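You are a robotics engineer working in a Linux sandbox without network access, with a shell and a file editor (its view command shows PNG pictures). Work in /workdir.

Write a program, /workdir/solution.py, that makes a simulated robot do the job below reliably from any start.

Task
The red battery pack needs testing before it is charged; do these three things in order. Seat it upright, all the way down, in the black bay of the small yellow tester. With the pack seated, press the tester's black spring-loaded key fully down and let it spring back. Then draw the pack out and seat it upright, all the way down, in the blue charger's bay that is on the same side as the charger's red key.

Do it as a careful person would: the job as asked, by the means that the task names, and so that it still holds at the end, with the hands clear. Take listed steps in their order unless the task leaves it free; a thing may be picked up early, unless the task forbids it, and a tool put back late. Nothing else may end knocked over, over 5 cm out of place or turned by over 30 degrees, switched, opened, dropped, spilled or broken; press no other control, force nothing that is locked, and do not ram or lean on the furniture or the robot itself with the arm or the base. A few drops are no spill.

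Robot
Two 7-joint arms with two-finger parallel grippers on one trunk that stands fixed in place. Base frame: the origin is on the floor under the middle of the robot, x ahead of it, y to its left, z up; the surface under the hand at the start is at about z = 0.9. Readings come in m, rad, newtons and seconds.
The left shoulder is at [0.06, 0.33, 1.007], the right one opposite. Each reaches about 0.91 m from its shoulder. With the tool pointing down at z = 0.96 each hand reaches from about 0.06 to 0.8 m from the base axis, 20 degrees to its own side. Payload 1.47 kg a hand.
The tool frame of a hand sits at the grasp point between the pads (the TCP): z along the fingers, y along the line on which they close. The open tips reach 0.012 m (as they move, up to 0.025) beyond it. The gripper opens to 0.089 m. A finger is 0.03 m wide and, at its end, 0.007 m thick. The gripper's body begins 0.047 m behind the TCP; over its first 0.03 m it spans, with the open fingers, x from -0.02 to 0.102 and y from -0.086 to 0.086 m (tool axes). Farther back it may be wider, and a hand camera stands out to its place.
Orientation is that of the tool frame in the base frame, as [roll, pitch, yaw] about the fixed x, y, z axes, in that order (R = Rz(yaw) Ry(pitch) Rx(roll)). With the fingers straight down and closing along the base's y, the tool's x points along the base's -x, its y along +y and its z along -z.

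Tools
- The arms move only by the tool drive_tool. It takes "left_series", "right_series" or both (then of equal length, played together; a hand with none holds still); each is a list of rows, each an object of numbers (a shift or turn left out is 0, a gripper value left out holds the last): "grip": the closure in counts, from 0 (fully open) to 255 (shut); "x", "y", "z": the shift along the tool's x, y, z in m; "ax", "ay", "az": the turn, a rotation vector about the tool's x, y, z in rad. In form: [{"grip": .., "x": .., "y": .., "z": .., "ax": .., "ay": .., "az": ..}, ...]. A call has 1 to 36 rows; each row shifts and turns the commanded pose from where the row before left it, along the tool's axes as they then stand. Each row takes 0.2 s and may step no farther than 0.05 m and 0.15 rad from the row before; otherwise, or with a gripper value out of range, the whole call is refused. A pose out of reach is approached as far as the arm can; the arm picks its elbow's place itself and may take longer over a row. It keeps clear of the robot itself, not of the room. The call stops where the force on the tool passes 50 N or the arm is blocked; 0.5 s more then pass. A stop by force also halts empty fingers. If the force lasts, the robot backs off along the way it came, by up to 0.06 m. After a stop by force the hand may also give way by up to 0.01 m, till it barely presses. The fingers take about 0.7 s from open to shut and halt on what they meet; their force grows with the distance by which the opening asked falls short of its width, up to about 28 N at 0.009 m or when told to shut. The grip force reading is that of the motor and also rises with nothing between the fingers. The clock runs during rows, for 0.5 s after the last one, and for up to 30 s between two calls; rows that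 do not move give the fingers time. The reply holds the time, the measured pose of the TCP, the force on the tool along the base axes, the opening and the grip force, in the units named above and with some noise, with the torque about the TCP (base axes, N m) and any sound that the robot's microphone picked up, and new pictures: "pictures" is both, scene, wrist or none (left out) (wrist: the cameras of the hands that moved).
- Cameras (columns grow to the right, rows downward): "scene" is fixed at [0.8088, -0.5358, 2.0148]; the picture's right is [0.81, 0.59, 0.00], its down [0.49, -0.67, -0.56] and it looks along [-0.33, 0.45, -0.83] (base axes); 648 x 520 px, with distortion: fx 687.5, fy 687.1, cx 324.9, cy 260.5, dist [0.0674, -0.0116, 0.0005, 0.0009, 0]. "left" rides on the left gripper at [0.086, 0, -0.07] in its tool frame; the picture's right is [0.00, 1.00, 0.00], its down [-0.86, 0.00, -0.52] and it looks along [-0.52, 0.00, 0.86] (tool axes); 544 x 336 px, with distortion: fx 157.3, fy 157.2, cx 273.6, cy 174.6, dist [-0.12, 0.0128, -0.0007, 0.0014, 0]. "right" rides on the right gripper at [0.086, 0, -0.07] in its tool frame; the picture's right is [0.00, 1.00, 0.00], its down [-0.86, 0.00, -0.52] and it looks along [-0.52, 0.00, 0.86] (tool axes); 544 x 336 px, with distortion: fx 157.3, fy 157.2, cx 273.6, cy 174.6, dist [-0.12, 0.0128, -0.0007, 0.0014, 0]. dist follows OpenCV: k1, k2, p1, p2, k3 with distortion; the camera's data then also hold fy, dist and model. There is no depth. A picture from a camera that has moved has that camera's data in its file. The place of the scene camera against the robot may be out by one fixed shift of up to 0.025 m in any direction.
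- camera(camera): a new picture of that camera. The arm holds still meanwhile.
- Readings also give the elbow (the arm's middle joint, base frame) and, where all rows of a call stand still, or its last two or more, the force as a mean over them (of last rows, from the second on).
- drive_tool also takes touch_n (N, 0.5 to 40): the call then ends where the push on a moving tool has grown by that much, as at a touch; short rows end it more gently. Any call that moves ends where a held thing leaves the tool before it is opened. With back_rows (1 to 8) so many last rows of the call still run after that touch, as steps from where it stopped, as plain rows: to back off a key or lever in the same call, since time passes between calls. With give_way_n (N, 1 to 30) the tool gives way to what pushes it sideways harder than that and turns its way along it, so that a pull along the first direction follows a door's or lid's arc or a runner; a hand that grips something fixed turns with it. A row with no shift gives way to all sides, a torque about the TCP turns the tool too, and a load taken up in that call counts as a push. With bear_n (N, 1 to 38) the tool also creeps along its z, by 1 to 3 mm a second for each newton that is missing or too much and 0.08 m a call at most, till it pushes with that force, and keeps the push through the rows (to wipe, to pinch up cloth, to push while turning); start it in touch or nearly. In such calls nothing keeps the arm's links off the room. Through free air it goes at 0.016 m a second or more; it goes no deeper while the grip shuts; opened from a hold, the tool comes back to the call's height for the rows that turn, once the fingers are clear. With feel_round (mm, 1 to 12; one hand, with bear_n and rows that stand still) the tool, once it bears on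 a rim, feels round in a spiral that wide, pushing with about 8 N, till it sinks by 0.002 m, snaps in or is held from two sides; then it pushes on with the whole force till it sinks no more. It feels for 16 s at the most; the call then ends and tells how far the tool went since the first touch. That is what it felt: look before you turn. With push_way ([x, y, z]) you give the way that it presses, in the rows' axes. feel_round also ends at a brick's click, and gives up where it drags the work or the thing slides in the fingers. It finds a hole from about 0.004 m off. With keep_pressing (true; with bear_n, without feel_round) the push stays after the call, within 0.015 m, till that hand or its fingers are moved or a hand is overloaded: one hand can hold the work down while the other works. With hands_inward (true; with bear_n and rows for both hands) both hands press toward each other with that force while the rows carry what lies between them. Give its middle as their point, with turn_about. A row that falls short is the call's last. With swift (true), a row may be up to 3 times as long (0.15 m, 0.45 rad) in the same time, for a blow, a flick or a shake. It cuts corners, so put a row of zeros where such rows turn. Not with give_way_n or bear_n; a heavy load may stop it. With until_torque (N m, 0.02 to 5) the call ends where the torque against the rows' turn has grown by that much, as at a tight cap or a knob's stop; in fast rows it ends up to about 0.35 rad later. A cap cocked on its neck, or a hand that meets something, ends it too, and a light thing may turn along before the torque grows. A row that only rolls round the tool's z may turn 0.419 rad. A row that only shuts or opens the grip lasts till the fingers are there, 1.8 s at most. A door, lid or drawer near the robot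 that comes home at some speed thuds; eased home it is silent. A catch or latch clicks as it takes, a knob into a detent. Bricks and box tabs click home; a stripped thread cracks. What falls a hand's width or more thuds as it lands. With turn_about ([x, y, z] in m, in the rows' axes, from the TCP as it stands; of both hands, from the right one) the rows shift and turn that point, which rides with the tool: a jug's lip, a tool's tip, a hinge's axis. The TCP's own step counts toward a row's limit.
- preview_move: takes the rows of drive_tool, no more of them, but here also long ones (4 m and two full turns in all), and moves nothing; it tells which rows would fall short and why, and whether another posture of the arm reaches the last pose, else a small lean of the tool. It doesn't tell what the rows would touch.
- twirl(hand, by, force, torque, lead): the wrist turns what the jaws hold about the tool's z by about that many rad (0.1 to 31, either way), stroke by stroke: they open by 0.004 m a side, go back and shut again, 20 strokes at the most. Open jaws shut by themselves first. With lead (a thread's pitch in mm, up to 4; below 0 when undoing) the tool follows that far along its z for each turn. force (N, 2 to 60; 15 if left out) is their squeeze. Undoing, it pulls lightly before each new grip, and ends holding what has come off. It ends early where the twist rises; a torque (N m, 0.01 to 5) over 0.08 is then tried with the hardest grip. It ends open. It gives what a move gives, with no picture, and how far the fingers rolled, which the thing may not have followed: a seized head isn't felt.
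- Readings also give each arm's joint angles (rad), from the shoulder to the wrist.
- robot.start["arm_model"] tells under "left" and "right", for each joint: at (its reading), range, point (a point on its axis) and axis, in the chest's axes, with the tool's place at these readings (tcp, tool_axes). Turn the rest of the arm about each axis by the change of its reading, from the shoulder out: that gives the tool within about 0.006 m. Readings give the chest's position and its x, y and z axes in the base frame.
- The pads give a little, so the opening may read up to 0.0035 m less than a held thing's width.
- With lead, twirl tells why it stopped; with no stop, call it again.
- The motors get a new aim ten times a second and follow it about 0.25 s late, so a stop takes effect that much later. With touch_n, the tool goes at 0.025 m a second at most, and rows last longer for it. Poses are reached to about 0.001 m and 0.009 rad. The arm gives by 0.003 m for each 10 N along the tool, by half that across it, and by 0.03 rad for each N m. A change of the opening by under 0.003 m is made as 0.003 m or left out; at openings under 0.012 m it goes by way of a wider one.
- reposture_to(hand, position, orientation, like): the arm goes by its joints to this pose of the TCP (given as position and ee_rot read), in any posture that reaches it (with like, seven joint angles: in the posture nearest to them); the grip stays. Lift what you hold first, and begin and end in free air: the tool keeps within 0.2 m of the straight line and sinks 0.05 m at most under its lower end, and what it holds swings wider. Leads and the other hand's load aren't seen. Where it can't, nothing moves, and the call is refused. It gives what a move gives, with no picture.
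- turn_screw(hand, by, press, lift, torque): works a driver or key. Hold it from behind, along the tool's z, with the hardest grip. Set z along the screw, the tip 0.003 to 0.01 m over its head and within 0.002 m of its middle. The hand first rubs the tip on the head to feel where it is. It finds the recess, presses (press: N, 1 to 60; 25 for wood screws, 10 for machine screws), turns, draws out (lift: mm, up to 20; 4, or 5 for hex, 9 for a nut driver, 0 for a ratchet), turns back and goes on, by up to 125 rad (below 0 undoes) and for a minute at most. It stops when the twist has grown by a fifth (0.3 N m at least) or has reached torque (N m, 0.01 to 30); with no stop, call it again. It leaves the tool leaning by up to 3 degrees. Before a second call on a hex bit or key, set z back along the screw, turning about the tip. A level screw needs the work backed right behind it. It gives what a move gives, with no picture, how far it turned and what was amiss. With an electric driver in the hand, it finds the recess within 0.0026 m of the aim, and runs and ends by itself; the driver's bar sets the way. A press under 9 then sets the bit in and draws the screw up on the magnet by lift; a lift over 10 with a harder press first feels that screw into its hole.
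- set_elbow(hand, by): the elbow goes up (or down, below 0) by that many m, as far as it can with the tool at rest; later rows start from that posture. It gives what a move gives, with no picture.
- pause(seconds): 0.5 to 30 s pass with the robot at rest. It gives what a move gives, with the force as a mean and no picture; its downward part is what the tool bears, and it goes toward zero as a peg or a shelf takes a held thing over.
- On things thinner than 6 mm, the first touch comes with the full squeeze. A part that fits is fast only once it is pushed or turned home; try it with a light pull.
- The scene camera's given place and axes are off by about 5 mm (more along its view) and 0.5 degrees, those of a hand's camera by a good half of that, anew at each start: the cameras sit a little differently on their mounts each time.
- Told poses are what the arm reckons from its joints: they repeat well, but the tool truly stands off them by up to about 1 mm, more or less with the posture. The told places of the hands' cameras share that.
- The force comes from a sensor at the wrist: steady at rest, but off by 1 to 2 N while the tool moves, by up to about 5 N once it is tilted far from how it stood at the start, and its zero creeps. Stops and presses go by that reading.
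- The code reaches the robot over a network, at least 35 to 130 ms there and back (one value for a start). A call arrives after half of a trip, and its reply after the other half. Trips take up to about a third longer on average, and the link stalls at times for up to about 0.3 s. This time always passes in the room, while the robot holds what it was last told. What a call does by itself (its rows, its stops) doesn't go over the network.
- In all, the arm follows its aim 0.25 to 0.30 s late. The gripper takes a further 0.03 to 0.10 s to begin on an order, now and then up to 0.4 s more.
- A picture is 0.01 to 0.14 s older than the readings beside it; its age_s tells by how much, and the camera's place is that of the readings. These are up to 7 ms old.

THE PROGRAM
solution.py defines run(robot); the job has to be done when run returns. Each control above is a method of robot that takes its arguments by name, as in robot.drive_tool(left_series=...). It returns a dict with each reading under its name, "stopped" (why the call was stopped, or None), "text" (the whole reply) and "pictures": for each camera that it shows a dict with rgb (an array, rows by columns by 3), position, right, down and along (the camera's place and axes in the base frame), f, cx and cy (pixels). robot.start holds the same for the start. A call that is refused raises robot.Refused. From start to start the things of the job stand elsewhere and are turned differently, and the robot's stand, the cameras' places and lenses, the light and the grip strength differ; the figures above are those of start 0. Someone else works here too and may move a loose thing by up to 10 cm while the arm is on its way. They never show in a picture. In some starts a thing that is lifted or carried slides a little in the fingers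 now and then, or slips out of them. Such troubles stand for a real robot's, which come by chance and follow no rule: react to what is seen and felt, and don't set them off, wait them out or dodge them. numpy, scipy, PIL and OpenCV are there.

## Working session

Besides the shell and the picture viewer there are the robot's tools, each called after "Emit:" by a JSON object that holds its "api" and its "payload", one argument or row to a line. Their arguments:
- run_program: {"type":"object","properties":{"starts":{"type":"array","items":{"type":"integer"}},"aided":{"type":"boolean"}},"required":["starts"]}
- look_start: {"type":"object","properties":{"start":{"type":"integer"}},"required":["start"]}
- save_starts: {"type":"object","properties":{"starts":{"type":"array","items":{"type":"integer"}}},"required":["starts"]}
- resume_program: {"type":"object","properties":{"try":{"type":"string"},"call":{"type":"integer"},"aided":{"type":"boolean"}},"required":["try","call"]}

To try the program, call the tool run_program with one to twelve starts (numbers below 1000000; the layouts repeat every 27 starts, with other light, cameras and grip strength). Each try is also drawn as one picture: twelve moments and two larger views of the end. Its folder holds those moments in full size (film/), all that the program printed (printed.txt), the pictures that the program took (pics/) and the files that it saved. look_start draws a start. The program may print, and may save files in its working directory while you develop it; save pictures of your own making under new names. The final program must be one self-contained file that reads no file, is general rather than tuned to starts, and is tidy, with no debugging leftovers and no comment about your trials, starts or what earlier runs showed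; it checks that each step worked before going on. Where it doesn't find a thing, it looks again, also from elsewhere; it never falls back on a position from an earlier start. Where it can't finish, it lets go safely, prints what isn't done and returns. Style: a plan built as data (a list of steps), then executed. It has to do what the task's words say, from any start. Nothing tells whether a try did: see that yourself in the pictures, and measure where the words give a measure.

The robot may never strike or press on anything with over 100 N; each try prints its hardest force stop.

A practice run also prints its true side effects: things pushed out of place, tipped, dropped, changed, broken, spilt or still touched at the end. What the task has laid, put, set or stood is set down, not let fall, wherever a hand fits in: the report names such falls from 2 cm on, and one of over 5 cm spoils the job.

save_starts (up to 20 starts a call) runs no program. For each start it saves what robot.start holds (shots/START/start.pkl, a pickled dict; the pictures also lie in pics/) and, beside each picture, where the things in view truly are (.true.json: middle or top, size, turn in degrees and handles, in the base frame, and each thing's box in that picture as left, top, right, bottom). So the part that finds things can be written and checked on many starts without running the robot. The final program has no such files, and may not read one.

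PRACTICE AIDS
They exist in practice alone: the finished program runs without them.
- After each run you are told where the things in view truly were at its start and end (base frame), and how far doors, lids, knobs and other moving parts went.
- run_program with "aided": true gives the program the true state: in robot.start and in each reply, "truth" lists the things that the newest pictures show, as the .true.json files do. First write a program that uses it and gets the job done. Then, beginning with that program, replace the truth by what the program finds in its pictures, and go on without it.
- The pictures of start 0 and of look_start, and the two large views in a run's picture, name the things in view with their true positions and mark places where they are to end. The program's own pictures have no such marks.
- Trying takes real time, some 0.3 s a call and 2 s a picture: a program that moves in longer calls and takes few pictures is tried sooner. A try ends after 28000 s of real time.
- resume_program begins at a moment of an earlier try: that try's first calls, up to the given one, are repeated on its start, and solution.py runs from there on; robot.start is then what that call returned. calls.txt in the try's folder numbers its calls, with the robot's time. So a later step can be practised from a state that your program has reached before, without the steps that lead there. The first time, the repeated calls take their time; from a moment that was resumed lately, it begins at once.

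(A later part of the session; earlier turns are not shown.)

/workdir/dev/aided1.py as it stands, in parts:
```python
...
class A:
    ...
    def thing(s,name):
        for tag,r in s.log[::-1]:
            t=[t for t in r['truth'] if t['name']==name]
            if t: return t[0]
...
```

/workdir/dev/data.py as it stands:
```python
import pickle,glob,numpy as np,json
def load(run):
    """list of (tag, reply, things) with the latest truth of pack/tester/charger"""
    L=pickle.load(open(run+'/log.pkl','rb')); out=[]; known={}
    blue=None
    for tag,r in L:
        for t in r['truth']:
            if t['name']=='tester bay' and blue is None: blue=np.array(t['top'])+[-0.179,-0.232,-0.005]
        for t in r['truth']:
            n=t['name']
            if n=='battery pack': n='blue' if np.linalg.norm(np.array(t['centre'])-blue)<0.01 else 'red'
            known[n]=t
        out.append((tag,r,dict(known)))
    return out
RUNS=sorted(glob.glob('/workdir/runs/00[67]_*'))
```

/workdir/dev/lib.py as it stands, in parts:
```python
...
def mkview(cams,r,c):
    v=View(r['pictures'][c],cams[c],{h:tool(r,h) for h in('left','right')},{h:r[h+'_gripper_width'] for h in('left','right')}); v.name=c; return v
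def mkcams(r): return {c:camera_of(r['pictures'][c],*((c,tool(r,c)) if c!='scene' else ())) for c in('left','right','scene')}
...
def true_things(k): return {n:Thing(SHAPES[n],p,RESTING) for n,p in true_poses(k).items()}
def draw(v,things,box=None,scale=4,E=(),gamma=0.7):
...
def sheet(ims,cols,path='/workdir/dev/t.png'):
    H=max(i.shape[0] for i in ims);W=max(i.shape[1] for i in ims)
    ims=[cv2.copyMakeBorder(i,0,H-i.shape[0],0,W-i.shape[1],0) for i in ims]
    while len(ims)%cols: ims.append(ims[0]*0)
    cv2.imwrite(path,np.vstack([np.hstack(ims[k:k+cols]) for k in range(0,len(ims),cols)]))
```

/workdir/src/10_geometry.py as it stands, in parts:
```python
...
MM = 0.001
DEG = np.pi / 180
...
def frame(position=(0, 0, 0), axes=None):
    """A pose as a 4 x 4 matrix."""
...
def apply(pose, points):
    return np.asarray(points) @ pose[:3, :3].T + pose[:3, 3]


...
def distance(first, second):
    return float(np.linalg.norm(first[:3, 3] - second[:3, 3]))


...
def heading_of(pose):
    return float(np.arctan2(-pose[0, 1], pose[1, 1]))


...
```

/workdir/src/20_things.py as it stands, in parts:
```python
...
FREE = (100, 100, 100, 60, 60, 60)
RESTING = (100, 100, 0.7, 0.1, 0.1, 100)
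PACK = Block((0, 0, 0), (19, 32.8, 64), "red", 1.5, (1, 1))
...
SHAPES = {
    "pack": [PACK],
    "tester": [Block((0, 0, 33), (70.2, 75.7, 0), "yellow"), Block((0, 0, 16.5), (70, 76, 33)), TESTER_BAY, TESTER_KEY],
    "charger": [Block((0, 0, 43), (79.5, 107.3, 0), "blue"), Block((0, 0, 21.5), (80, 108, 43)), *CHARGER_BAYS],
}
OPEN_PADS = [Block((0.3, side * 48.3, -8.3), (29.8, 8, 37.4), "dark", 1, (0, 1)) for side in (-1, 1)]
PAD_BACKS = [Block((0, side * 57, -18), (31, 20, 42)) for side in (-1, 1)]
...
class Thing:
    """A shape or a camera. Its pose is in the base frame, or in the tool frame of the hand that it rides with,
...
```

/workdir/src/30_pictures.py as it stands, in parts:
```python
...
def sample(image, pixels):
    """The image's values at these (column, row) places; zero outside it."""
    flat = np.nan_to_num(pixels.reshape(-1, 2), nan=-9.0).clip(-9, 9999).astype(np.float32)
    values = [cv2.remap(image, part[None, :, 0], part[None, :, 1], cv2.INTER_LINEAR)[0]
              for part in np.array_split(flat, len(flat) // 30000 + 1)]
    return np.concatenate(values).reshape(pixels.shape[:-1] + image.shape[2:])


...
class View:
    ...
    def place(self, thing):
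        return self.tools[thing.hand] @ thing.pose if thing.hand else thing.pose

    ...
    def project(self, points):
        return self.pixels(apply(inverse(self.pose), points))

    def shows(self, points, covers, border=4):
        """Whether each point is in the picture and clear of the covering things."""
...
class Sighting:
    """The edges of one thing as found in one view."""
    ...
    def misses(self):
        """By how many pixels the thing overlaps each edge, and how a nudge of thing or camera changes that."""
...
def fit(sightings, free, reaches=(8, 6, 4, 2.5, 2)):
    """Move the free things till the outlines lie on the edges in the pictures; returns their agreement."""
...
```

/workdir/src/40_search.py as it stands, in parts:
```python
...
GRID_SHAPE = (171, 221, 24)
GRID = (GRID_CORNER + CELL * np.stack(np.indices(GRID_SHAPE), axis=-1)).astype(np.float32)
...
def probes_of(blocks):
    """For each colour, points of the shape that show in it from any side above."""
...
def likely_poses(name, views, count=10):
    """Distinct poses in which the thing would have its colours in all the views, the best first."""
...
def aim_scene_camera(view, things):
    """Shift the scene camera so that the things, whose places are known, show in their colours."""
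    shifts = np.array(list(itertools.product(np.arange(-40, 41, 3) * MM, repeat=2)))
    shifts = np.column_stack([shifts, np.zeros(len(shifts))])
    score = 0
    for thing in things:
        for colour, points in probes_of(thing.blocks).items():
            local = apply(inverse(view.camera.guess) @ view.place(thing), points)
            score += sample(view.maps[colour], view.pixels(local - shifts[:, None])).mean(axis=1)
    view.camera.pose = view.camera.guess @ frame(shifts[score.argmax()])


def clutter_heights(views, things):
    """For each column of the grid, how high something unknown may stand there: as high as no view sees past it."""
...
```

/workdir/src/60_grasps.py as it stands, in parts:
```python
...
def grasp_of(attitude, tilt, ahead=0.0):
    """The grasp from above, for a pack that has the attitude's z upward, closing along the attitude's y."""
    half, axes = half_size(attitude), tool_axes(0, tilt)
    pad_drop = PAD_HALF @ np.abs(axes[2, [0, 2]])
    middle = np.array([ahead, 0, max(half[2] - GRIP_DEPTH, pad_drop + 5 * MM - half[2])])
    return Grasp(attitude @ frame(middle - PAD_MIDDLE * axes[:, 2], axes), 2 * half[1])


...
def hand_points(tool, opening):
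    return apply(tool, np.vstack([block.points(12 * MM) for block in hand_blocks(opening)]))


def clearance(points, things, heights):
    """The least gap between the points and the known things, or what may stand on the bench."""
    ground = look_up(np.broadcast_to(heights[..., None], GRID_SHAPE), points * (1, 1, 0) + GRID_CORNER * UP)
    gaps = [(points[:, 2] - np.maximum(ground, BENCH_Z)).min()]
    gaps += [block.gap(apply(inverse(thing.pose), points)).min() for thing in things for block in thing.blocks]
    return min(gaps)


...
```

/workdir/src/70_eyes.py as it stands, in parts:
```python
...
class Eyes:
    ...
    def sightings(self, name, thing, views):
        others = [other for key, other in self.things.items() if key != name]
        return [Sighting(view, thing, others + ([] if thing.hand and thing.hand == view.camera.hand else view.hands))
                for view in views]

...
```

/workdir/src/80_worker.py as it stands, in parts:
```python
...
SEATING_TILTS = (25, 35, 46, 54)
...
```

```bash
cd /workdir; head -40 runs/009_start12/notes.txt | grep -v withdraw | cut -c1-200; grep -h "search" runs/009_start*/notes.txt | grep -v "^\[[0-9][0-9][0-9]" | awk '{print $3,$4,$5,$6,$7,$8}' | sort | uniq | head -70; cat > dev/u2.py <<'E'
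from lib import *
import pickle
log=pickle.load(open(sys.argv[1]+'/log2.pkl','rb'))
st=log[0][2]; cams=mkcams(st)
ims=[]
L=[r for n,k,r,w in log if isinstance(r,dict) and r.get('pictures')][1:3]
for r in L:
  for c in r['pictures']:
    v=mkview(cams,r,c); m=v.maps
    a=v.rgb[:,:,::-1].astype(np.uint8); b=(255*np.dstack([m['blue'],m['dark'],m['red']])+255*m['yellow'][...,None]*[0,1,1]).clip(0,255).astype(np.uint8)
    if c=='scene': a,b=a[150:486,50:594],b[150:486,50:594]
    ims+=[a,b]
sheet(ims,2)
E
cd dev; python3 u2.py ../runs/009_start12
```

```text
[4 8.1] survey>grip l [ 479.6  150.4 1120.3] F [0.2, 0.1, 0.0] w 0.0888 q7 0.621  
[7 16.3] survey>grip r [ 480.1 -149.7 1120.4] F [-0.4, 0.2, 0.0] w 0.0888 q7 0.585  
[8 17.4] survey>look l [ 479.6  150.4 1120.3] F [-0.1, 0.1, 0.2] w 0.0888 q7 0.621  
[9 18.4] survey>look r [ 480.1 -149.8 1120.4] F [-0.3, 0.2, 0.0] w 0.0888 q7 0.585  
[9 18.4]     search tester True [0.69 0.22 0.19] [614.9  51.  900. ] -0.3 lean 0.0 
[9 18.4]     search charger False [0.48 0.28 0.21]
[9 18.4]     track pack True [0.71] [366.9  34.9 931.4] 88.6 lean 0.0  ('TRUE', [0.368, 0.036, 0.932], -180.0, 0)
[9 18.4]     search pack True [0.71] [366.9  34.9 931.4] 88.6 lean 0.0  ('TRUE', [0.368, 0.036, 0.932], -180.0, 0)
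[12 26.3] survey>grip l [ 380.   219.5 1139.9] F [0.1, -0.1, -0.1] w 0.0888 q7 0.541  
[15 29.3] survey>grip r [ 379.7 -220.2 1139.5] F [0.0, 0.0, 0.0] w 0.0888 q7 0.485  
[16 30.3] survey>look l [ 380.7  219.8 1140. ] F [0.2, -0.1, 0.1] w 0.0888 q7 0.539  
[17 31.4] survey>look r [ 379.7 -220.2 1139.5] F [0.1, 0.2, 0.1] w 0.0888 q7 0.485  
[17 31.4]     search charger False [0.36 0.2  0.14]
[20 38.3] survey>grip l [ 579.1  119.6 1151.1] F [0.3, -0.2, 0.0] w 0.0888 q7 0.562  
[23 41.9] survey>grip r [ 580.4 -120.7 1150.1] F [0.1, 0.2, 0.2] w 0.0888 q7 0.552  
[24 43.0] survey>look l [ 579.2  119.6 1150.2] F [0.0, -0.3, 0.1] w 0.0888 q7 0.562  
[25 44.1] survey>look r [ 580.4 -120.7 1150.2] F [-0.1, 0.0, 0.1] w 0.0888 q7 0.552  
[25 44.1]     search charger False [0.4  0.22 0.14]
[26 47.3] clear_hands l [ 579.2  119.6 1150.2] F [0.2, -0.2, 0.1] w 0.0888 q7 0.562  
[27 48.2] clear_hands>rise>move l [ 579.2  119.6 1150.2] F [0.2, -0.2, 0.0] w 0.0888 q7 0.562  
[30 51.0] survey>grip l [ 480.1  149.9 1119.9] F [0.4, -0.3, 0.1] w 0.0888 q7 0.634  
[33 53.7] survey>grip r [ 480.3 -149.8 1120.3] F [-0.2, 0.3, 0.0] w 0.0888 q7 0.579  
[34 54.7] survey>look l [ 480.1  149.9 1119.9] F [0.1, -0.3, 0.1] w 0.0888 q7 0.634  
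[35 55.9] survey>look r [ 480.4 -149.8 1120.2] F [-0.1, 0.2, 0.0] w 0.0888 q7 0.579  
[35 55.9]     search tester True [0.65 0.2  0.18] [614.9  50.6 900. ] -0.1 lean 0.0 
[35 55.9]     search charger False [0.52 0.29 0.15]
[35 55.9]     track pack True [0.74] [366.9  35.  931.4] 89.6 lean 0.0  ('TRUE', [0.368, 0.036, 0.932], -180.0, 0)
[35 55.9]     search pack True [0.74] [366.9  35.  931.4] 89.6 lean 0.0  ('TRUE', [0.368, 0.036, 0.932], -180.0, 0)
[38 63.6] survey>grip l [ 380.4  220.5 1139.8] F [0.2, -0.3, 0.0] w 0.0888 q7 0.543  
[41 66.4] survey>grip r [ 379.7 -218.9 1139. ] F [0.0, 0.0, 0.0] w 0.0888 q7 0.492  
search charger False [0.35 0.19 0.14]
search charger False [0.36 0.2 0.14]
search charger False [0.4 0.22 0.14]
search charger False [0.44 0.22 0.15]
search charger False [0.45 0.21 0.14]
search charger False [0.46 0.25 0.16]
search charger False [0.48 0.26 0.17]
search charger False [0.48 0.28 0.21]
search charger False [0.49 0.27 0.22]
search charger False [0.52 0.29 0.15]
search charger False [0.52 0.3 0.17]
search charger True [0.56 0.31 0.21]
search charger True [0.57 0.16 0.16]
search charger True [0.58 0.17 0.14]
search charger True [0.61 0.19 0.14]
search charger True [0.62 0.35 0.26]
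search charger True [0.65 0.24 0.21]
search charger True [0.67 0.37 0.29]
search charger True [0.68 0.36 0.27]
search charger True [0.69 0.34 0.17]
search charger True [0.69 0.4 0.32]
search charger True [0.69 0.43 0.29]
search charger True [0.75 0.27 0.19]
search charger True [0.75 0.47 0.33]
search pack True [0.71] [366.9 34.9
search pack True [0.72] [409.3 24.9
search pack True [0.73] [297.4 -75.4
search pack True [0.74] [366.9 35.
search pack True [0.74] [432.5 100.2
search pack True [0.75] [286.3 -12.5
search pack True [0.76] [277.9 -33.5
search pack True [0.76] [366.8 35.1
search pack True [0.77] [418.1 69.2
search pack True [0.78] [414.6 -61.4
search pack True [0.79] [301.2 33.3
search pack True [0.82] [ 417.9
search pack True [0.82] [342.2 191.6
search pack True [0.86] [629.1 62.3
search pack True [0.89] [498.1 57.9
search pack True [0.8] [366.7 35.1
search pack True [0.96] [299.5 -74.
search tester True [0.63 0.2 0.17]
search tester True [0.65 0.2 0.18]
search tester True [0.67 0.21 0.21]
search tester True [0.68 0.21 0.18]
search tester True [0.69 0.22 0.19]
search tester True [0.72 0.22 0.18]
search tester True [0.74 0.21 0.19]
search tester True [0.74 0.22 0.2
search tester True [0.77 0.21 0.21]
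search tester True [0.77 0.23 0.19]
search tester True [0.78 0.26 0.2
search tester True [0.79 0.26 0.24]
search tester True [0.8 0.25 0.23]
search tester True [0.82 0.25 0.17]
search tester True [0.83 0.25 0.21]
search tester True [0.85 0.25 0.19]
```

View /workdir/dev/t.png

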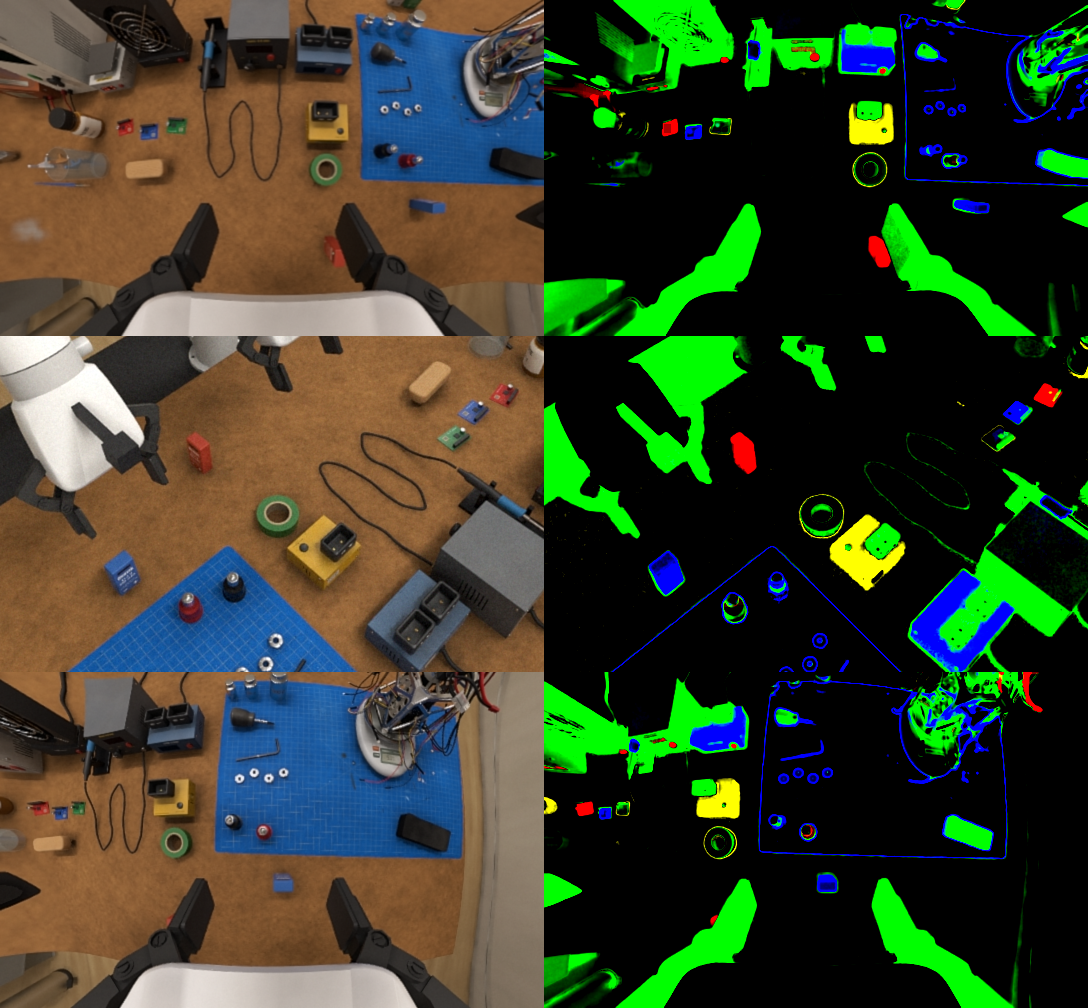

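```bash
cd /workdir/dev && cat > lib2.py <<'E'
from lib import *
import pickle
def load2(run):
    log=pickle.load(open(run+'/log2.pkl','rb')); out=[]; known={}; blue=None
    for name,kw,r,where in log:
        if not isinstance(r,dict) or name=='preview_move': continue
        for t in r.get('truth',[]):
            if t['name']=='tester bay' and blue is None: blue=np.array(t['top'])+[-0.179,-0.232,-0.005]
        for t in r.get('truth',[]):
            n=t['name']
            if n=='battery pack' and blue is not None: n='blue' if np.linalg.norm(np.array(t['centre'])-blue)<0.01 else 'red'
            known[n]=t
        out.append((where,r,dict(known)))
    return out
def setup(L):
    cams=mkcams(L[0][1]); S=[(w,r,k) for w,r,k in L if w=='survey>look'][:2]
    views=[]
    for w,r,k in S:
        for c in r['pictures']:
            v=mkview(cams,r,c); views.append(v)
            if c!='scene': fit([Sighting(v,Thing(OPEN_PADS,frame(),hand=c),[Thing(PAD_BACKS,frame(),hand=c)])],[v.camera],(14,10,6,3,2))
    return cams,views,S[-1][2]
RUNS2=sorted(glob.glob('/workdir/runs/00[89]_*')+glob.glob('/workdir/runs/0[1-9]*'))
E
cat > u3.py <<'E'
from lib2 import *
ims=[]
for run in ('009_start12','009_start5','009_start9'):
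    L=load2('../runs/'+run); cams,views,k=setup(L); T=true_things(k)
    V=[v for v in views if v.name!='scene']
    S=[Sighting(v,T['charger'],[T['tester']]+v.hands) for v in V]
    print(run,fit(S,[T['charger']],(3,2,2)),[ (len(s.points),s.expected) for s in S],[np.median(v.rgb[...,1][v.maps['bench']>.5]) for v in views])
    ims+=[draw(v,[T['charger']],box=(100,70),scale=5,E=[s]) for v,s in zip(V,S)]
sheet(ims,2)
E
OMP_NUM_THREADS=1 python3 u3.py
```

```text
009_start12 0.4606413994169096 [(138, np.int64(173)), (104, np.int64(170))] [np.float32(85.0), np.float32(93.0), np.float32(87.0)]
009_start5 0.6635802469135802 [(129, np.int64(146)), (120, np.int64(178))] [np.float32(112.0), np.float32(107.0), np.float32(114.0)]
009_start9 0.5975975975975976 [(119, np.int64(150)), (100, np.int64(183))] [np.float32(81.0), np.float32(85.0), np.float32(82.0)]
```

View /workdir/dev/t.png

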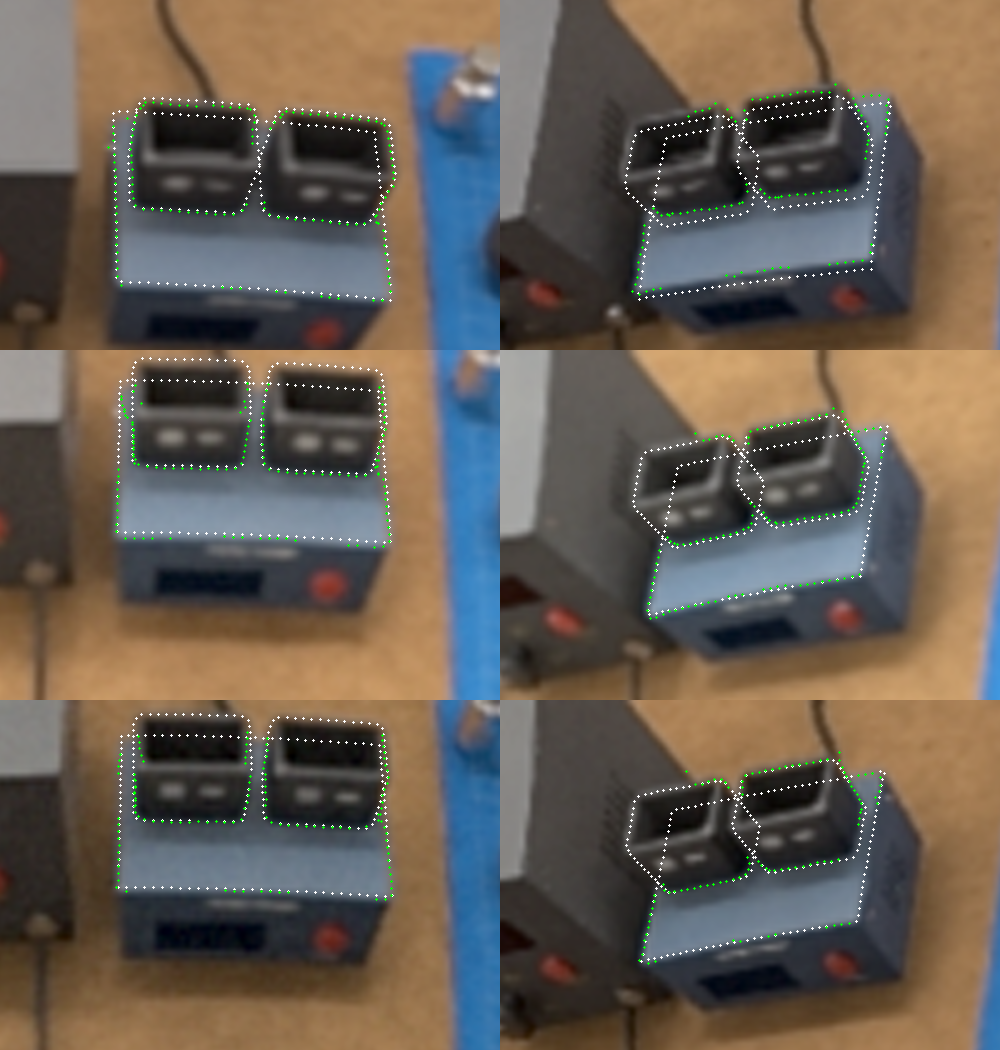

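```bash
cd /workdir/dev && cat > u4.py <<'E'
from lib2 import *
def fill(sightings):
    out=[]
    for colour,points in probes_of(sightings[0].thing.blocks).items():
        vals=[]
        for s in sightings:
            world=apply(s.view.place(s.thing),points)
            vals.append(sample(s.view.maps[colour],s.view.project(world))[s.view.shows(world,s.covers)])
        vals=np.concatenate(vals); out.append(vals.mean() if len(vals) else 0)
    return min(out)
def agr(S,sl): return sum((np.abs(s.misses()[0])<sl).sum() for s in S)/max(sum(s.expected for s in S),30)
for run in RUNS2[int(sys.argv[1])::2]:
    L=load2(run); cams,views,k=setup(L); T=true_things(k)
    V=[v for v in views if v.name!='scene']+[mkview(cams,L[0][1],c) for c in('left','right')]
    line=run[-11:]
    for name in('tester','charger','pack','nopack'):
        if name=='nopack':
            name='pack'
            for v in V:
                px=v.project(apply(T['pack'].pose,PACK.vertices*1.3))
                if np.isfinite(px).all():
                    m=np.zeros(v.rgb.shape[:2],np.uint8); cv2.fillConvexPoly(m,cv2.convexHull(px.astype(np.int32)),1); v.maps['red'][m>0]=0
        res=[]
        for pose in likely_poses(name,V,12 if name=='pack' else 5):
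            t=Thing(SHAPES[name],pose,FREE if name=='pack' else RESTING)
            S=[Sighting(v,t,[T[n] for n in('tester','charger') if n!=name]+v.hands) for v in V]
            fit(S,[t],(5,4,3,2)); ok=distance(t.pose,T[name].pose)<8*MM and abs(t.pose[2,2])>.95 and abs(np.sin(heading_of(t.pose)-heading_of(T[name].pose)))<.3
            res.append((ok,agr(S,1),agr(S,1.6),fill(S),distance(t.pose,T[name].pose)))
        res=np.array(res+[(0,0,0,0,0)]); g=res[res[:,0]>0]; b=res[res[:,0]==0]
        f=lambda r:'%.2f %.2f %.2f'%tuple(r[(r[:,2]*r[:,3]).argmax(),1:4]) if len(r) else '--'
        line+=f' | {name[0]} {f(g)} / {f(b)}'
    print(line,flush=True)
E
export OMP_NUM_THREADS=1 OPENBLAS_NUM_THREADS=1; (python3 u4.py 0 > a.txt & python3 u4.py 1 > b.txt; wait); cat a.txt b.txt
```

```text
/008_start0 | t 0.78 0.82 0.75 / 0.20 0.32 0.72 | c 0.71 0.76 0.72 / 0.40 0.44 0.63 | p 0.80 0.88 0.95 / 0.52 0.71 0.91 | p -- / 0.60 0.72 0.80
009_start10 | t 0.83 0.87 0.76 / 0.21 0.30 0.75 | c 0.61 0.66 0.73 / 0.19 0.22 0.58 | p 0.80 0.88 0.97 / 0.54 0.76 0.89 | p -- / 0.54 0.76 0.89
009_start12 | t 0.69 0.88 0.70 / 0.19 0.29 0.67 | c 0.48 0.59 0.73 / 0.28 0.33 0.63 | p 0.72 0.78 0.97 / 0.54 0.72 0.80 | p -- / 0.50 0.74 0.82
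/009_start3 | t 0.68 0.82 0.74 / 0.18 0.27 0.71 | c 0.56 0.70 0.74 / 0.31 0.43 0.65 | p 0.67 0.89 0.93 / 0.39 0.47 0.76 | p -- / 0.56 0.74 0.86
/009_start5 | t 0.77 0.83 0.72 / 0.21 0.31 0.71 | c 0.65 0.72 0.74 / 0.24 0.26 0.59 | p 0.92 0.95 0.95 / 0.44 0.57 0.82 | p -- / 0.63 0.83 0.88
/009_start7 | t 0.80 0.86 0.75 / 0.25 0.37 0.72 | c 0.67 0.75 0.73 / 0.37 0.42 0.60 | p 0.74 0.85 0.96 / 0.73 0.80 0.89 | p -- / 0.68 0.85 0.90
/009_start9 | t 0.74 0.78 0.71 / 0.20 0.28 0.71 | c 0.58 0.64 0.74 / 0.17 0.26 0.49 | p 0.87 0.95 0.95 / 0.56 0.74 0.90 | p -- / 0.61 0.81 0.86
/009_start1 | t 0.85 0.88 0.75 / 0.25 0.38 0.71 | c 0.69 0.73 0.74 / 0.40 0.44 0.66 | p 0.80 0.91 0.96 / 0.54 0.66 0.91 | p -- / 0.62 0.80 0.88
009_start11 | t 0.79 0.87 0.75 / 0.21 0.30 0.71 | c 0.69 0.78 0.73 / 0.34 0.43 0.63 | p 0.76 0.87 0.96 / 0.51 0.74 0.93 | p -- / 0.65 0.80 0.87
/009_start2 | t 0.78 0.79 0.69 / 0.20 0.31 0.68 | c 0.75 0.78 0.73 / 0.19 0.30 0.69 | p 0.75 0.79 0.98 / 0.63 0.78 0.87 | p -- / 0.63 0.78 0.87
/009_start4 | t 0.74 0.86 0.78 / 0.19 0.31 0.74 | c 0.62 0.73 0.74 / 0.35 0.41 0.63 | p 0.75 0.88 0.99 / 0.54 0.70 0.95 | p -- / 0.65 0.79 0.82
/009_start6 | t 0.77 0.81 0.72 / 0.19 0.29 0.68 | c 0.68 0.73 0.74 / 0.36 0.40 0.65 | p 0.78 0.83 0.97 / 0.59 0.82 0.88 | p -- / 0.59 0.82 0.88
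/009_start8 | t 0.72 0.79 0.74 / 0.18 0.27 0.71 | c 0.57 0.68 0.74 / 0.16 0.26 0.68 | p 0.79 0.91 0.93 / 0.31 0.43 0.83 | p -- / 0.52 0.73 0.87
```

```bash
cd /workdir/dev && cat > u5.py <<'E'
from lib2 import *
exec(open('u4.py').read().split('for run in')[0])
ims=[]
for run in RUNS2[:12:2]:
    L=load2(run); cams,views,k=setup(L); T=true_things(k)
    V=[v for v in views if v.name!='scene']+[mkview(cams,L[0][1],c) for c in('left','right')]
    name='pack'
    for v in V:
        px=v.project(apply(T['pack'].pose,PACK.vertices*1.3))
        if np.isfinite(px).all():
            m=np.zeros(v.rgb.shape[:2],np.uint8); cv2.fillConvexPoly(m,cv2.convexHull(px.astype(np.int32)),1); v.maps['red'][m>0]=0
    res=[]
    for pose in likely_poses(name,V,12):
        t=Thing(SHAPES[name],pose,FREE)
        S=[Sighting(v,t,[T[n] for n in('tester','charger') if n!=name]+v.hands) for v in V]
        fit(S,[t],(5,4,3,2)); res.append((agr(S,1),fill(S),t,S))
    res.sort(key=lambda r:-r[0])
    print(run[-9:],[(round(a,2),round(float(f),2),(t.pose[:3,3]-T['tester'].pose[:3,3]).round(3).tolist(),round(apply(t.pose,PACK.vertices)[:,2].min(),3),[int(s.expected) for s in S]) for a,f,t,S in res[:3]])
    a,f,t,S=res[0]
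    ims+=[draw(v,[t],box=50,scale=4,E=[s]) for v,s in zip(V,S)]+[draw(views[1] if views[1].name=='scene' else views[2],[t],box=50,scale=4)]
sheet(ims,5)
E
OMP_NUM_THREADS=1 python3 u5.py | sed 's/np.float64//g'
```

```text
08_start0 [((0.6), 0.8, [0.011, 0.46, -0.005], (0.869), [38, 41, 30, 12]), ((0.56), 0.81, [0.009, 0.454, 0.002], (0.869), [40, 58, 26, 10]), ((0.53), 0.62, [0.006, 0.43, 0.021], (0.888), [39, 53, 29, 9])]
9_start10 [((0.62), 0.87, [0.01, 0.461, -0.004], (0.87), [39, 41, 28, 25]), ((0.59), 0.87, [0.01, 0.455, 0.0], (0.868), [40, 52, 23, 25]), ((0.58), 0.85, [0.012, 0.463, -0.005], (0.871), [43, 41, 29, 26])]
9_start12 [((0.61), 0.78, [0.012, 0.45, 0.006], (0.879), [40, 43, 25, 24]), ((0.57), 0.79, [0.012, 0.45, 0.006], (0.88), [40, 44, 25, 24]), ((0.56), 0.81, [0.009, 0.45, 0.005], (0.88), [39, 41, 26, 27])]
09_start3 [((0.59), 0.85, [0.015, 0.464, -0.003], (0.873), [39, 38, 24, 23]), ((0.58), 0.82, [0.013, 0.454, 0.004], (0.876), [38, 43, 22, 22]), ((0.57), 0.82, [0.012, 0.452, 0.005], (0.881), [44, 41, 22, 24])]
09_start5 [((0.63), 0.88, [0.013, 0.456, -0.001], (0.874), [39, 19, 21, 21]), ((0.59), 0.91, [0.008, 0.448, 0.006], (0.881), [39, 20, 19, 18]), ((0.59), 0.85, [0.008, 0.446, 0.007], (0.876), [47, 24, 22, 20])]
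09_start7 [((0.73), 0.89, [0.015, 0.467, -0.008], (0.867), [37, 35, 27, 0]), ((0.69), 0.87, [0.014, 0.466, -0.007], (0.867), [39, 35, 28, 0]), ((0.68), 0.9, [0.012, 0.465, -0.007], (0.872), [42, 38, 31, 0])]
```

View /workdir/dev/t.png

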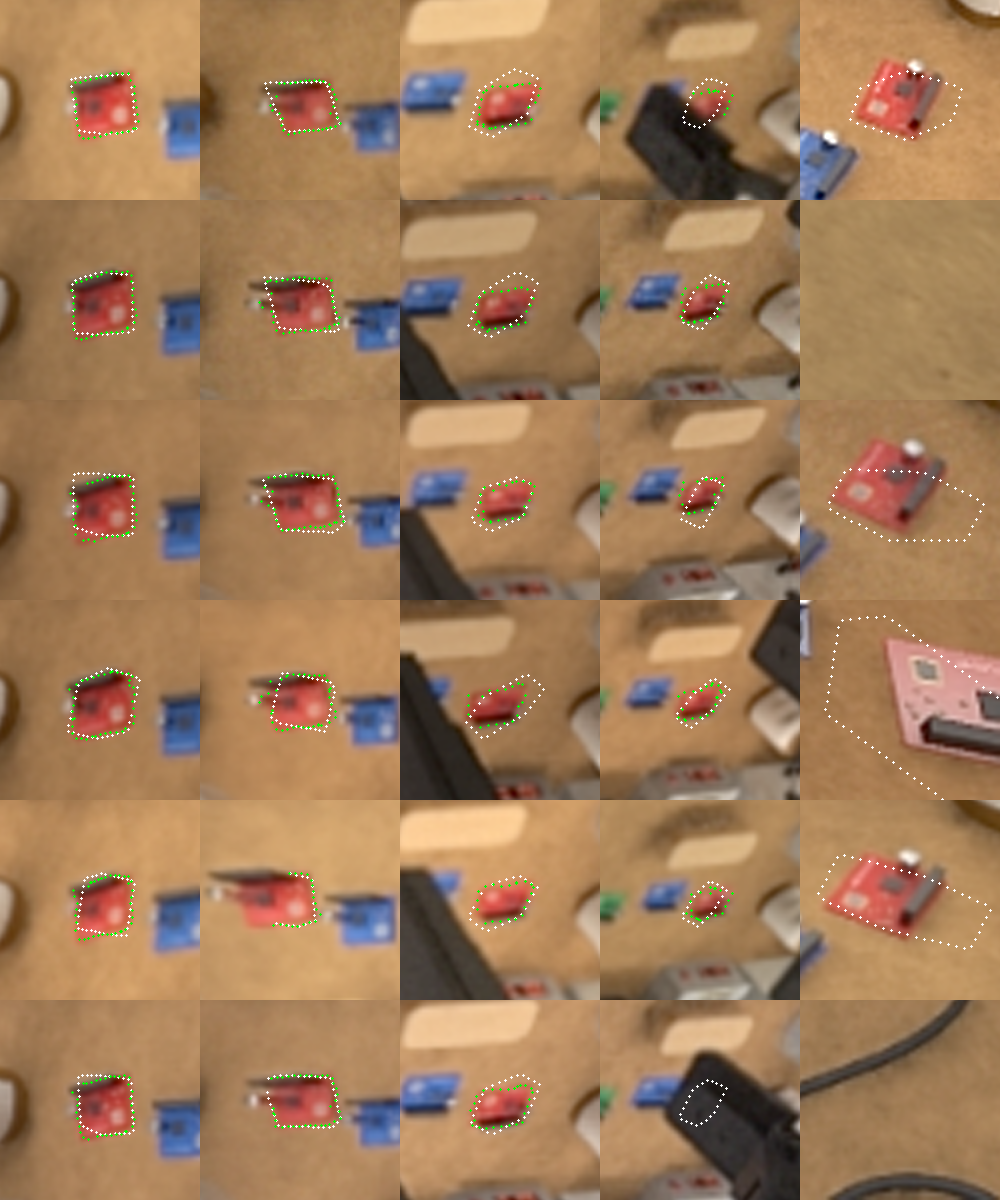

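```bash
cd /workdir/dev && sed -i 's/res.append((ok,agr(S,1),agr(S,1.6),fill(S),distance(t.pose,T\[name\].pose)))/low=apply(t.pose,PACK.vertices)[:,2].min()-0.9; good=name!="pack" or low>-0.007; res.append((ok,agr(S,1)*good,agr(S,1.5)*good,fill(S),low*1000))/; s/f=lambda r:.*/f=lambda r:"%.2f %.2f %.2f %.0f"%tuple(r[(r[:,2]*r[:,3]).argmax(),1:5]) if len(r) else "--"/; s/for name in(.tester.,.charger.,.pack.,.nopack.)/for name in("pack","nopack")/' u4.py && export OMP_NUM_THREADS=1 OPENBLAS_NUM_THREADS=1; (python3 u4.py 0 > a.txt & python3 u4.py 1 > b.txt; wait); cat a.txt b.txt
```

```text
/008_start0 | p 0.80 0.87 0.95 -0 / 0.52 0.67 0.91 -3 | p -- / 0.00 0.00 0.82 -19
009_start10 | p 0.80 0.88 0.97 -3 / 0.31 0.37 0.75 23 | p -- / 0.00 0.00 0.91 -29
009_start12 | p 0.72 0.78 0.97 -2 / 0.46 0.55 0.93 -3 | p -- / 0.33 0.41 0.63 -6
/009_start3 | p 0.67 0.86 0.93 -2 / 0.29 0.40 0.83 -4 | p -- / 0.00 0.00 0.79 -12
/009_start5 | p 0.92 0.95 0.95 -2 / 0.44 0.56 0.82 -4 | p -- / 0.00 0.00 0.91 -19
/009_start7 | p 0.74 0.85 0.96 -0 / 0.58 0.73 0.92 -1 | p -- / 0.00 0.00 0.89 -33
/009_start9 | p 0.87 0.94 0.95 -3 / 0.56 0.72 0.90 -4 | p -- / 0.00 0.00 0.91 -22
/009_start1 | p 0.80 0.89 0.96 -1 / 0.54 0.65 0.91 -3 | p -- / 0.00 0.00 0.92 -23
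009_start11 | p 0.76 0.86 0.95 -2 / 0.51 0.71 0.93 -2 | p -- / 0.00 0.00 0.87 -28
/009_start2 | p 0.75 0.78 0.98 -0 / 0.45 0.47 0.78 -1 | p -- / 0.00 0.00 0.87 -29
/009_start4 | p 0.72 0.83 0.99 0 / 0.54 0.67 0.96 2 | p -- / 0.35 0.45 0.67 -3
/009_start6 | p 0.78 0.83 0.97 -1 / 0.00 0.00 0.89 -28 | p -- / 0.00 0.00 0.89 -28
/009_start8 | p 0.81 0.90 0.93 -2 / 0.31 0.41 0.83 4 | p -- / 0.00 0.00 0.87 -30
```

```bash
cd /workdir && for n in "track tester" "track charger" "track pack" "track_held pack"; do echo "$n"; grep -h "$n " runs/009_start*/notes.txt | sed 's/.*\(True\|False\) \[\([0-9.]*\).*/\2/' | cut -c1-4 | sort -n | head -14 | tr '\n' ' '; echo; done; grep "False" runs/009_start*/notes.txt | grep -v start12 | cut -c1-200; echo; sed -n '9,75p' runs/009_start2/notes.txt | cut -c1-230
```

```text
track tester
0.67 0.68 0.7 0.7 0.71 0.72 0.72 0.72 0.72 0.74 0.74 0.74 0.74 0.74 
track charger
0.62 0.63 0.63 0.65 0.67 0.68 0.68 0.69 0.69 0.7 0.71 0.72 0.72 0.72 
track pack
0.67 0.68 0.69 0.7 0.71 0.71 0.72 0.72 0.73 0.73 0.73 0.74 0.74 0.74 
track_held pack
0.59 0.6 0.6 0.61 0.62 0.62 0.62 0.64 0.65 0.66 0.68 0.69 0.7 0.71 

[9 18.1]     track pack True [0.75] [286.3 -12.5 932. ] 129.2 lean 0.0  ('TRUE', [0.286, -0.012, 0.932], -142.0, 0)
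[9 18.1]     search pack True [0.75] [286.3 -12.5 932. ] 129.2 lean 0.0  ('TRUE', [0.286, -0.012, 0.932], -142.0, 0)
[11 25.9] seat>fetch>use>withdraw>fly r [ 299.7 -420.6 1179.9] F [-0.2, -0.1, -0.2] w 0.0888 q7 -0.014  
[14 29.1] seat>fetch>study_pack>fly>fly l [ 286.9  -12.5 1065.5] F [-0.2, -0.2, -0.1] w 0.0888 q7 0.11  
[15 32.1] seat>fetch>study_pack>feel>move l [ 285.7  -12.2 1009.9] F [0.2, -0.4, 0.1] w 0.0888 q7 0.112  
[16 33.1] seat>fetch>study_pack>look l [ 286.   -12.2 1010.2] F [0.0, -0.5, 0.1] w 0.0888 q7 0.112  
[16 33.1]     track pack True [0.92] [286.4 -11.7 932. ] 126.9 lean 0.0  ('TRUE', [0.286, -0.012, 0.932], -142.0, 0)
[22 39.8] seat>fetch>use>withdraw>fly l [ 301.4  419.5 1182. ] F [0.2, -0.6, 0.0] w 0.0888 q7 -0.079  
[29 45.6] seat>fetch>take>fly>fly r [ 288.9  -12.9 1064.4] F [0.6, 0.1, 0.1] w 0.0888 q7 -1.382  
[30 46.9] seat>fetch>take>grip r [ 288.6  -12.6 1064.6] F [0.2, -0.2, -0.2] w 0.0488 q7 -1.384  
[31 47.9] seat>fetch>take>look_at>look r [ 288.6  -12.6 1064.6] F [0.2, -0.1, -0.1] w 0.0488 q7 -1.384  
[31 47.9]     track pack True [0.77] [286.6 -11.6 931.9] -51.1 lean 0.0  ('TRUE', [0.286, -0.012, 0.932], -142.0, 0)
[32 48.7] seat>fetch>take>move r [ 287.8  -13.6 1064.7] F [0.2, -0.1, -0.2] w 0.0488 q7 -1.421  
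[33 53.8] seat>fetch>take>feel>move r [287.8 -13.7 956.4] F [0.1, -0.2, -0.2] w 0.0488 q7 -1.548  
[34 54.8] seat>fetch>take>look_at>look r [287.9 -13.6 956.9] F [0.1, -0.3, -0.2] w 0.0488 q7 -1.548  
[34 54.8]     track pack True [0.93] [285.8 -11.8 932.6] -51.7 lean 0.0  ('TRUE', [0.286, -0.012, 0.932], -142.0, 0)
[35 55.7] seat>fetch>take>settle>feel>move r [287.2 -13.1 956.7] F [0.2, -0.2, -0.2] w 0.0488 q7 -1.536  
[36 56.5] seat>fetch>take>settle>feel>move r [286.6 -14.1 957.7] F [0.1, -0.2, -0.1] w 0.0488 q7 -1.525  
[37 57.3] seat>fetch>take>settle>feel>move r [286.1 -12.6 957.8] F [0.1, 0.0, -0.1] w 0.0488 q7 -1.524  
[38 58.1] seat>fetch>take>settle>feel>move r [287.2 -12.6 956.5] F [0.3, 0.0, 0.1] w 0.0488 q7 -1.538  
[39 59.7] seat>fetch>take>grip r [287.3 -12.8 956.5] F [0.4, 0.0, -0.1] w 0.0339 q7 -1.536  
[40 61.5] seat>fetch>take>rise>move r [ 286.7  -13.3 1065. ] F [0.1, -0.1, -0.9] w 0.0339 q7 -1.408  
[41 62.5] seat>fetch>take>look_at_hold>look r [ 286.7  -13.3 1064.9] F [0.1, -0.3, -0.9] w 0.0339 q7 -1.408  
[41 62.5]     track_held pack True [0.79 0.79 0.78] [ 285.6  -12.3 1036.6] -51.7 lean 0.4 slid [ 0.3 -4.5  0.4] ('TRUE', [0.286, -0.012, 1.037], -142.0, 0)
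[42 63.4] seat>fetch>set_down>rise>move r [ 286.5  -13.2 1068.2] F [0.2, -0.2, -1.0] w 0.0339 q7 -1.407  
[43 64.5] seat>fetch>set_down>look_at_hold>look r [ 286.5  -13.2 1068.2] F [0.3, -0.2, -1.0] w 0.0339 q7 -1.407  
[43 64.5]     track_held pack True [0.77 0.77 0.77] [ 285.4  -12.2 1039.8] -51.8 lean 0.6 slid [ 0.2 -4.5  0.6] ('TRUE', [0.285, -0.012, 1.04], -142.0, 0)
[46 70.3] seat>fetch>set_down>fly>fly r [ 301.1  -74.4 1067.9] F [-0.2, 0.0, -1.1] w 0.0339 q7 -3.021  
[47 71.3] seat>fetch>set_down>look_at_hold>look r [ 301.2  -73.9 1068.5] F [-0.1, 0.0, -1.1] w 0.0339 q7 -3.021  
[47 71.3]     track_held pack True [0.83 0.83 0.82] [ 300.3  -75.1 1040.9] 45.3 lean 1.0 slid [-0.1 -3.7 -0.2] ('TRUE', [0.301, -0.075, 1.04], -45.0, 0)
[48 76.2] seat>fetch>set_down>feel>move r [301.9 -74.4 967.8] F [-0.1, -0.1, -1.0] w 0.0339 q7 -3.047  
[49 78.0] seat>fetch>set_down>feel>move r [301.4 -73.3 960.5] F [-0.2, 0.1, 0.1] w 0.0339 q7 -3.051  stopped in row 6 (right hand): the force on the tool changed by as muc
[50 79.2] seat>fetch>set_down>release>grip r [301.4 -73.3 960.5] F [-0.1, 0.1, -0.3] w 0.0499 q7 -3.051  
[51 81.0] seat>fetch>set_down>release>rise>move r [ 300.4  -73.4 1064.8] F [0.0, 0.0, -0.5] w 0.0499 q7 -3.026  
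[52 81.9] clear_hands r [ 300.6  -73.3 1064.5] F [0.1, 0.0, -0.4] w 0.0499 q7 -3.026  
[53 82.7] clear_hands>rise>move r [ 300.3  -73.2 1065.3] F [0.0, 0.0, -0.4] w 0.0499 q7 -3.026  
[55 90.6] clear_hands>withdraw>fly r [ 475.4 -146.4 1120.7] F [-0.5, 0.3, 0.6] w 0.0499 q7 0.449  
[56 91.5] clear_hands>withdraw>fly r [ 480.5 -149.4 1121.2] F [0.0, 0.3, 0.1] w 0.0499 q7 0.581  
[57 92.7] survey>grip r [ 480.5 -149.2 1121.1] F [-0.1, 0.3, 0.2] w 0.0888 q7 0.581  
[59 95.8] survey>withdraw>fly l [ 479.9  149.2 1120. ] F [-0.2, -0.2, 0.2] w 0.0888 q7 0.545  
[60 96.6] survey>grip l [ 479.9  149.7 1119.9] F [0.0, -0.3, -0.2] w 0.0888 q7 0.543  
[61 97.6] survey>look r [ 480.5 -149.3 1121.1] F [0.0, 0.4, 0.3] w 0.0888 q7 0.581  
[62 98.7] survey>look l [ 479.9  149.7 1119.9] F [-0.1, -0.4, -0.2] w 0.0888 q7 0.543  
[62 98.7]     search tester True [0.82 0.25 0.17] [6.148e+02 2.000e-01 8.999e+02] -0.1 lean 0.0 
[62 98.7]     search charger True [0.69 0.43 0.29] [769.9   5.5 899.6] -0.2 lean 0.0 
[62 98.7]     track pack True [0.96] [299.5 -74.  932. ] -134.6 lean 0.0  ('TRUE', [0.301, -0.074, 0.932], -45.0, 0)
[62 98.7]     search pack True [0.96] [299.5 -74.  932. ] -134.6 lean 0.0  ('TRUE', [0.301, -0.074, 0.932], -45.0, 0)
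[64 106.2] seat>fetch>use>withdraw>fly l [ 299.2  420.1 1179.5] F [-0.3, -0.9, -0.2] w 0.0888 q7 -0.073  
[67 109.5] seat>fetch>study_pack>fly>fly r [ 299.1  -73.3 1065.4] F [-0.3, 0.3, 0.1] w 0.0888 q7 0.061  
[68 112.5] seat>fetch>study_pack>feel>move r [ 300.4  -74.3 1010.3] F [-0.1, 0.3, -0.2] w 0.0888 q7 0.045  
[69 113.6] seat>fetch>study_pack>look r [ 300.5  -74.4 1010.3] F [0.0, 0.2, 0.0] w 0.0888 q7 0.045  
[69 113.6]     track pack True [0.95] [301.1 -74.2 932.1] -135.0 lean 0.0  ('TRUE', [0.301, -0.074, 0.932], -45.0, 0)
[73 117.5] seat>fetch>take>fly>fly r [ 299.1  -76.1 1064.5] F [0.4, 0.3, 0.1] w 0.0888 q7 -0.007  
[74 118.7] seat>fetch>take>grip r [ 299.1  -75.7 1065.3] F [0.1, 0.2, 0.3] w 0.0488 q7 -0.007  
[75 119.7] seat>fetch>take>look_at>look r [ 299.1  -75.7 1065.3] F [0.1, 0.3, 0.3] w 0.0488 q7 -0.007  
[75 119.7]     track pack True [0.95] [300.7 -74.1 931.9] 45.0 lean 0.0  ('TRUE', [0.301, -0.074, 0.932], -45.0, 0)
[76 120.6] seat>fetch>take>move r [ 299.2  -75.8 1065.3] F [0.2, 0.2, 0.2] w 0.0488 q7 0.0  
[77 125.6] seat>fetch>take>feel>move r [299.8 -75.8 955.5] F [0.0, 0.2, 0.4] w 0.0488 q7 -0.017  
[78 126.6] seat>fetch>take>look_at>look r [299.9 -75.8 955.9] F [0.0, 0.1, 0.5] w 0.0488 q7 -0.017  
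[78 126.6]     track pack True [1.] [300.9 -74.8 932. ] 45.3 lean 0.0  ('TRUE', [0.301, -0.074, 0.932], -45.0, 0)
[79 127.5] seat>fetch>take>settle>feel>move r [299.  -76.5 955.8] F [0.0, 0.2, 0.3] w 0.0488 q7 -0.017  
[80 128.3] seat>fetch>take>settle>feel>move r [299.2 -76.5 957.1] F [-0.1, 0.1, 0.3] w 0.0488 q7 -0.017  
[81 129.6] seat>fetch>take>grip r [299.2 -76.6 957.1] F [0.0, 0.1, 0.4] w 0.0339 q7 -0.028  
[82 131.4] seat>fetch>take>rise>move r [ 299.3  -76.3 1065. ] F [0.2, 0.1, -0.6] w 0.0339 q7 -0.028  
[83 132.4] seat>fetch>take>look_at_hold>look r [ 299.1  -76.2 1064.6] F [0.1, 0.1, -0.6] w 0.0339 q7 -0.028  
[83 132.4]     track_held pack True [0.87 0.87 0.85] [ 300.6  -74.7 1039.1] 45.6 lean 0.8 slid [-0.4 -0.4 -0.8] ('TRUE', [0.301, -0.074, 1.04], -45.0, 0)
[85 135.4] seat>insert>fly>fly r [ 567.1   12.2 1065.9] F [-0.2, -0.1, -0.3] w 0.0339 q7 0.86  
```

```bash
cd /workdir && python3 - <<'E'
def sub(f,a,b):
    s=open(f).read(); assert s.count(a)==1,(f,a,s.count(a)); open(f,'w').write(s.replace(a,b))
sub('src/40_search.py','''    for thing in things:
        for block in thing.blocks:
            clear[''','''    front_edge = np.argmax(clear[:, :, 0].mean(axis=1) > 0.6)
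    clear[:front_edge + 1] = True
    for thing in things:
        for block in thing.blocks:
            clear[''')
E
cd dev; cat > u6.py <<'E'
from lib2 import *
ims=[]
for run in ('009_start2','009_start7','009_start9'):
    L=load2('../runs/'+run); cams,views,k=setup(L); T=true_things(k)
    aim_scene_camera([v for v in views if v.name=='scene'][0],T.values())
    V=views+[mkview(cams,L[0][1],c) for c in cams]+[mkview(cams,r,c) for w,r,_ in L[:20] if 'study_pack>look' in w for c in r['pictures']]
    clear=np.zeros(GRID_SHAPE[:2],bool)
    for view in V:
        bare = cv2.erode(cv2.medianBlur(np.maximum(view.maps["bench"], view.maps["mat"]), 5), np.ones((2, 2)))
        clear |= sample(bare, view.project(GRID[:,:,0])) > 0.5
    print(run,T['tester'].pose[:2,3],clear.mean(1)[:30].round(2))
    t=time.time(); H=clutter_heights(V,T.values()); print(time.time()-t)
    print([round(clearance(hand_points(T['pack'].pose@grasp_of(frame(),t*DEG).tool,0.049),T.values(),H)*1000,1) for t in SEATING_TILTS])
    im=cv2.applyColorMap(((H-0.9)/0.12*255).astype(np.uint8)[::-1,::-1],cv2.COLORMAP_JET); im2=np.dstack([clear[::-1,::-1]*255]*3).astype(np.uint8)
    ims+=[cv2.resize(i,None,fx=2,fy=2,interpolation=0) for i in(im,im2)]
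sheet(ims,2)
E
OMP_NUM_THREADS=1 python3 u6.py
```

```text
009_start2 [0.61 0.  ] [0.   0.   0.01 0.01 0.   0.01 0.   0.01 0.01 0.01 0.01 0.05 0.42 1.   1.   1.   1.   1.   1.   1.   1.   1.   1.   1.   0.99 0.98 0.98 0.97 0.98 0.98]
1.1812341213226318
[np.float64(8.1), np.float64(8.1), np.float64(8.1), np.float64(8.1)]
009_start7 [0.56 0.1 ] [0.02 0.05 0.85 1.   1.   1.   1.   1.   1.   1.   1.   1.   1.   1.   1.   1.   1.   1.   1.   1.   1.   1.   1.   0.99 0.98 0.97 0.96 0.97 0.99 1.  ]
1.076930046081543
[np.float64(8.1), np.float64(8.1), np.float64(8.1), np.float64(8.1)]
009_start9 [0.67 0.1 ] [0.01 0.04 0.02 0.03 0.03 0.02 0.02 0.03 0.07 0.13 0.14 0.19 0.24 0.24 0.24 0.21 0.2  0.17 0.17 0.19 0.22 0.45 1.   1.   1.   1.   1.   1.   1.   1.  ]
1.072749376296997
[np.float64(8.1), np.float64(8.1), np.float64(8.1), np.float64(8.1)]
```

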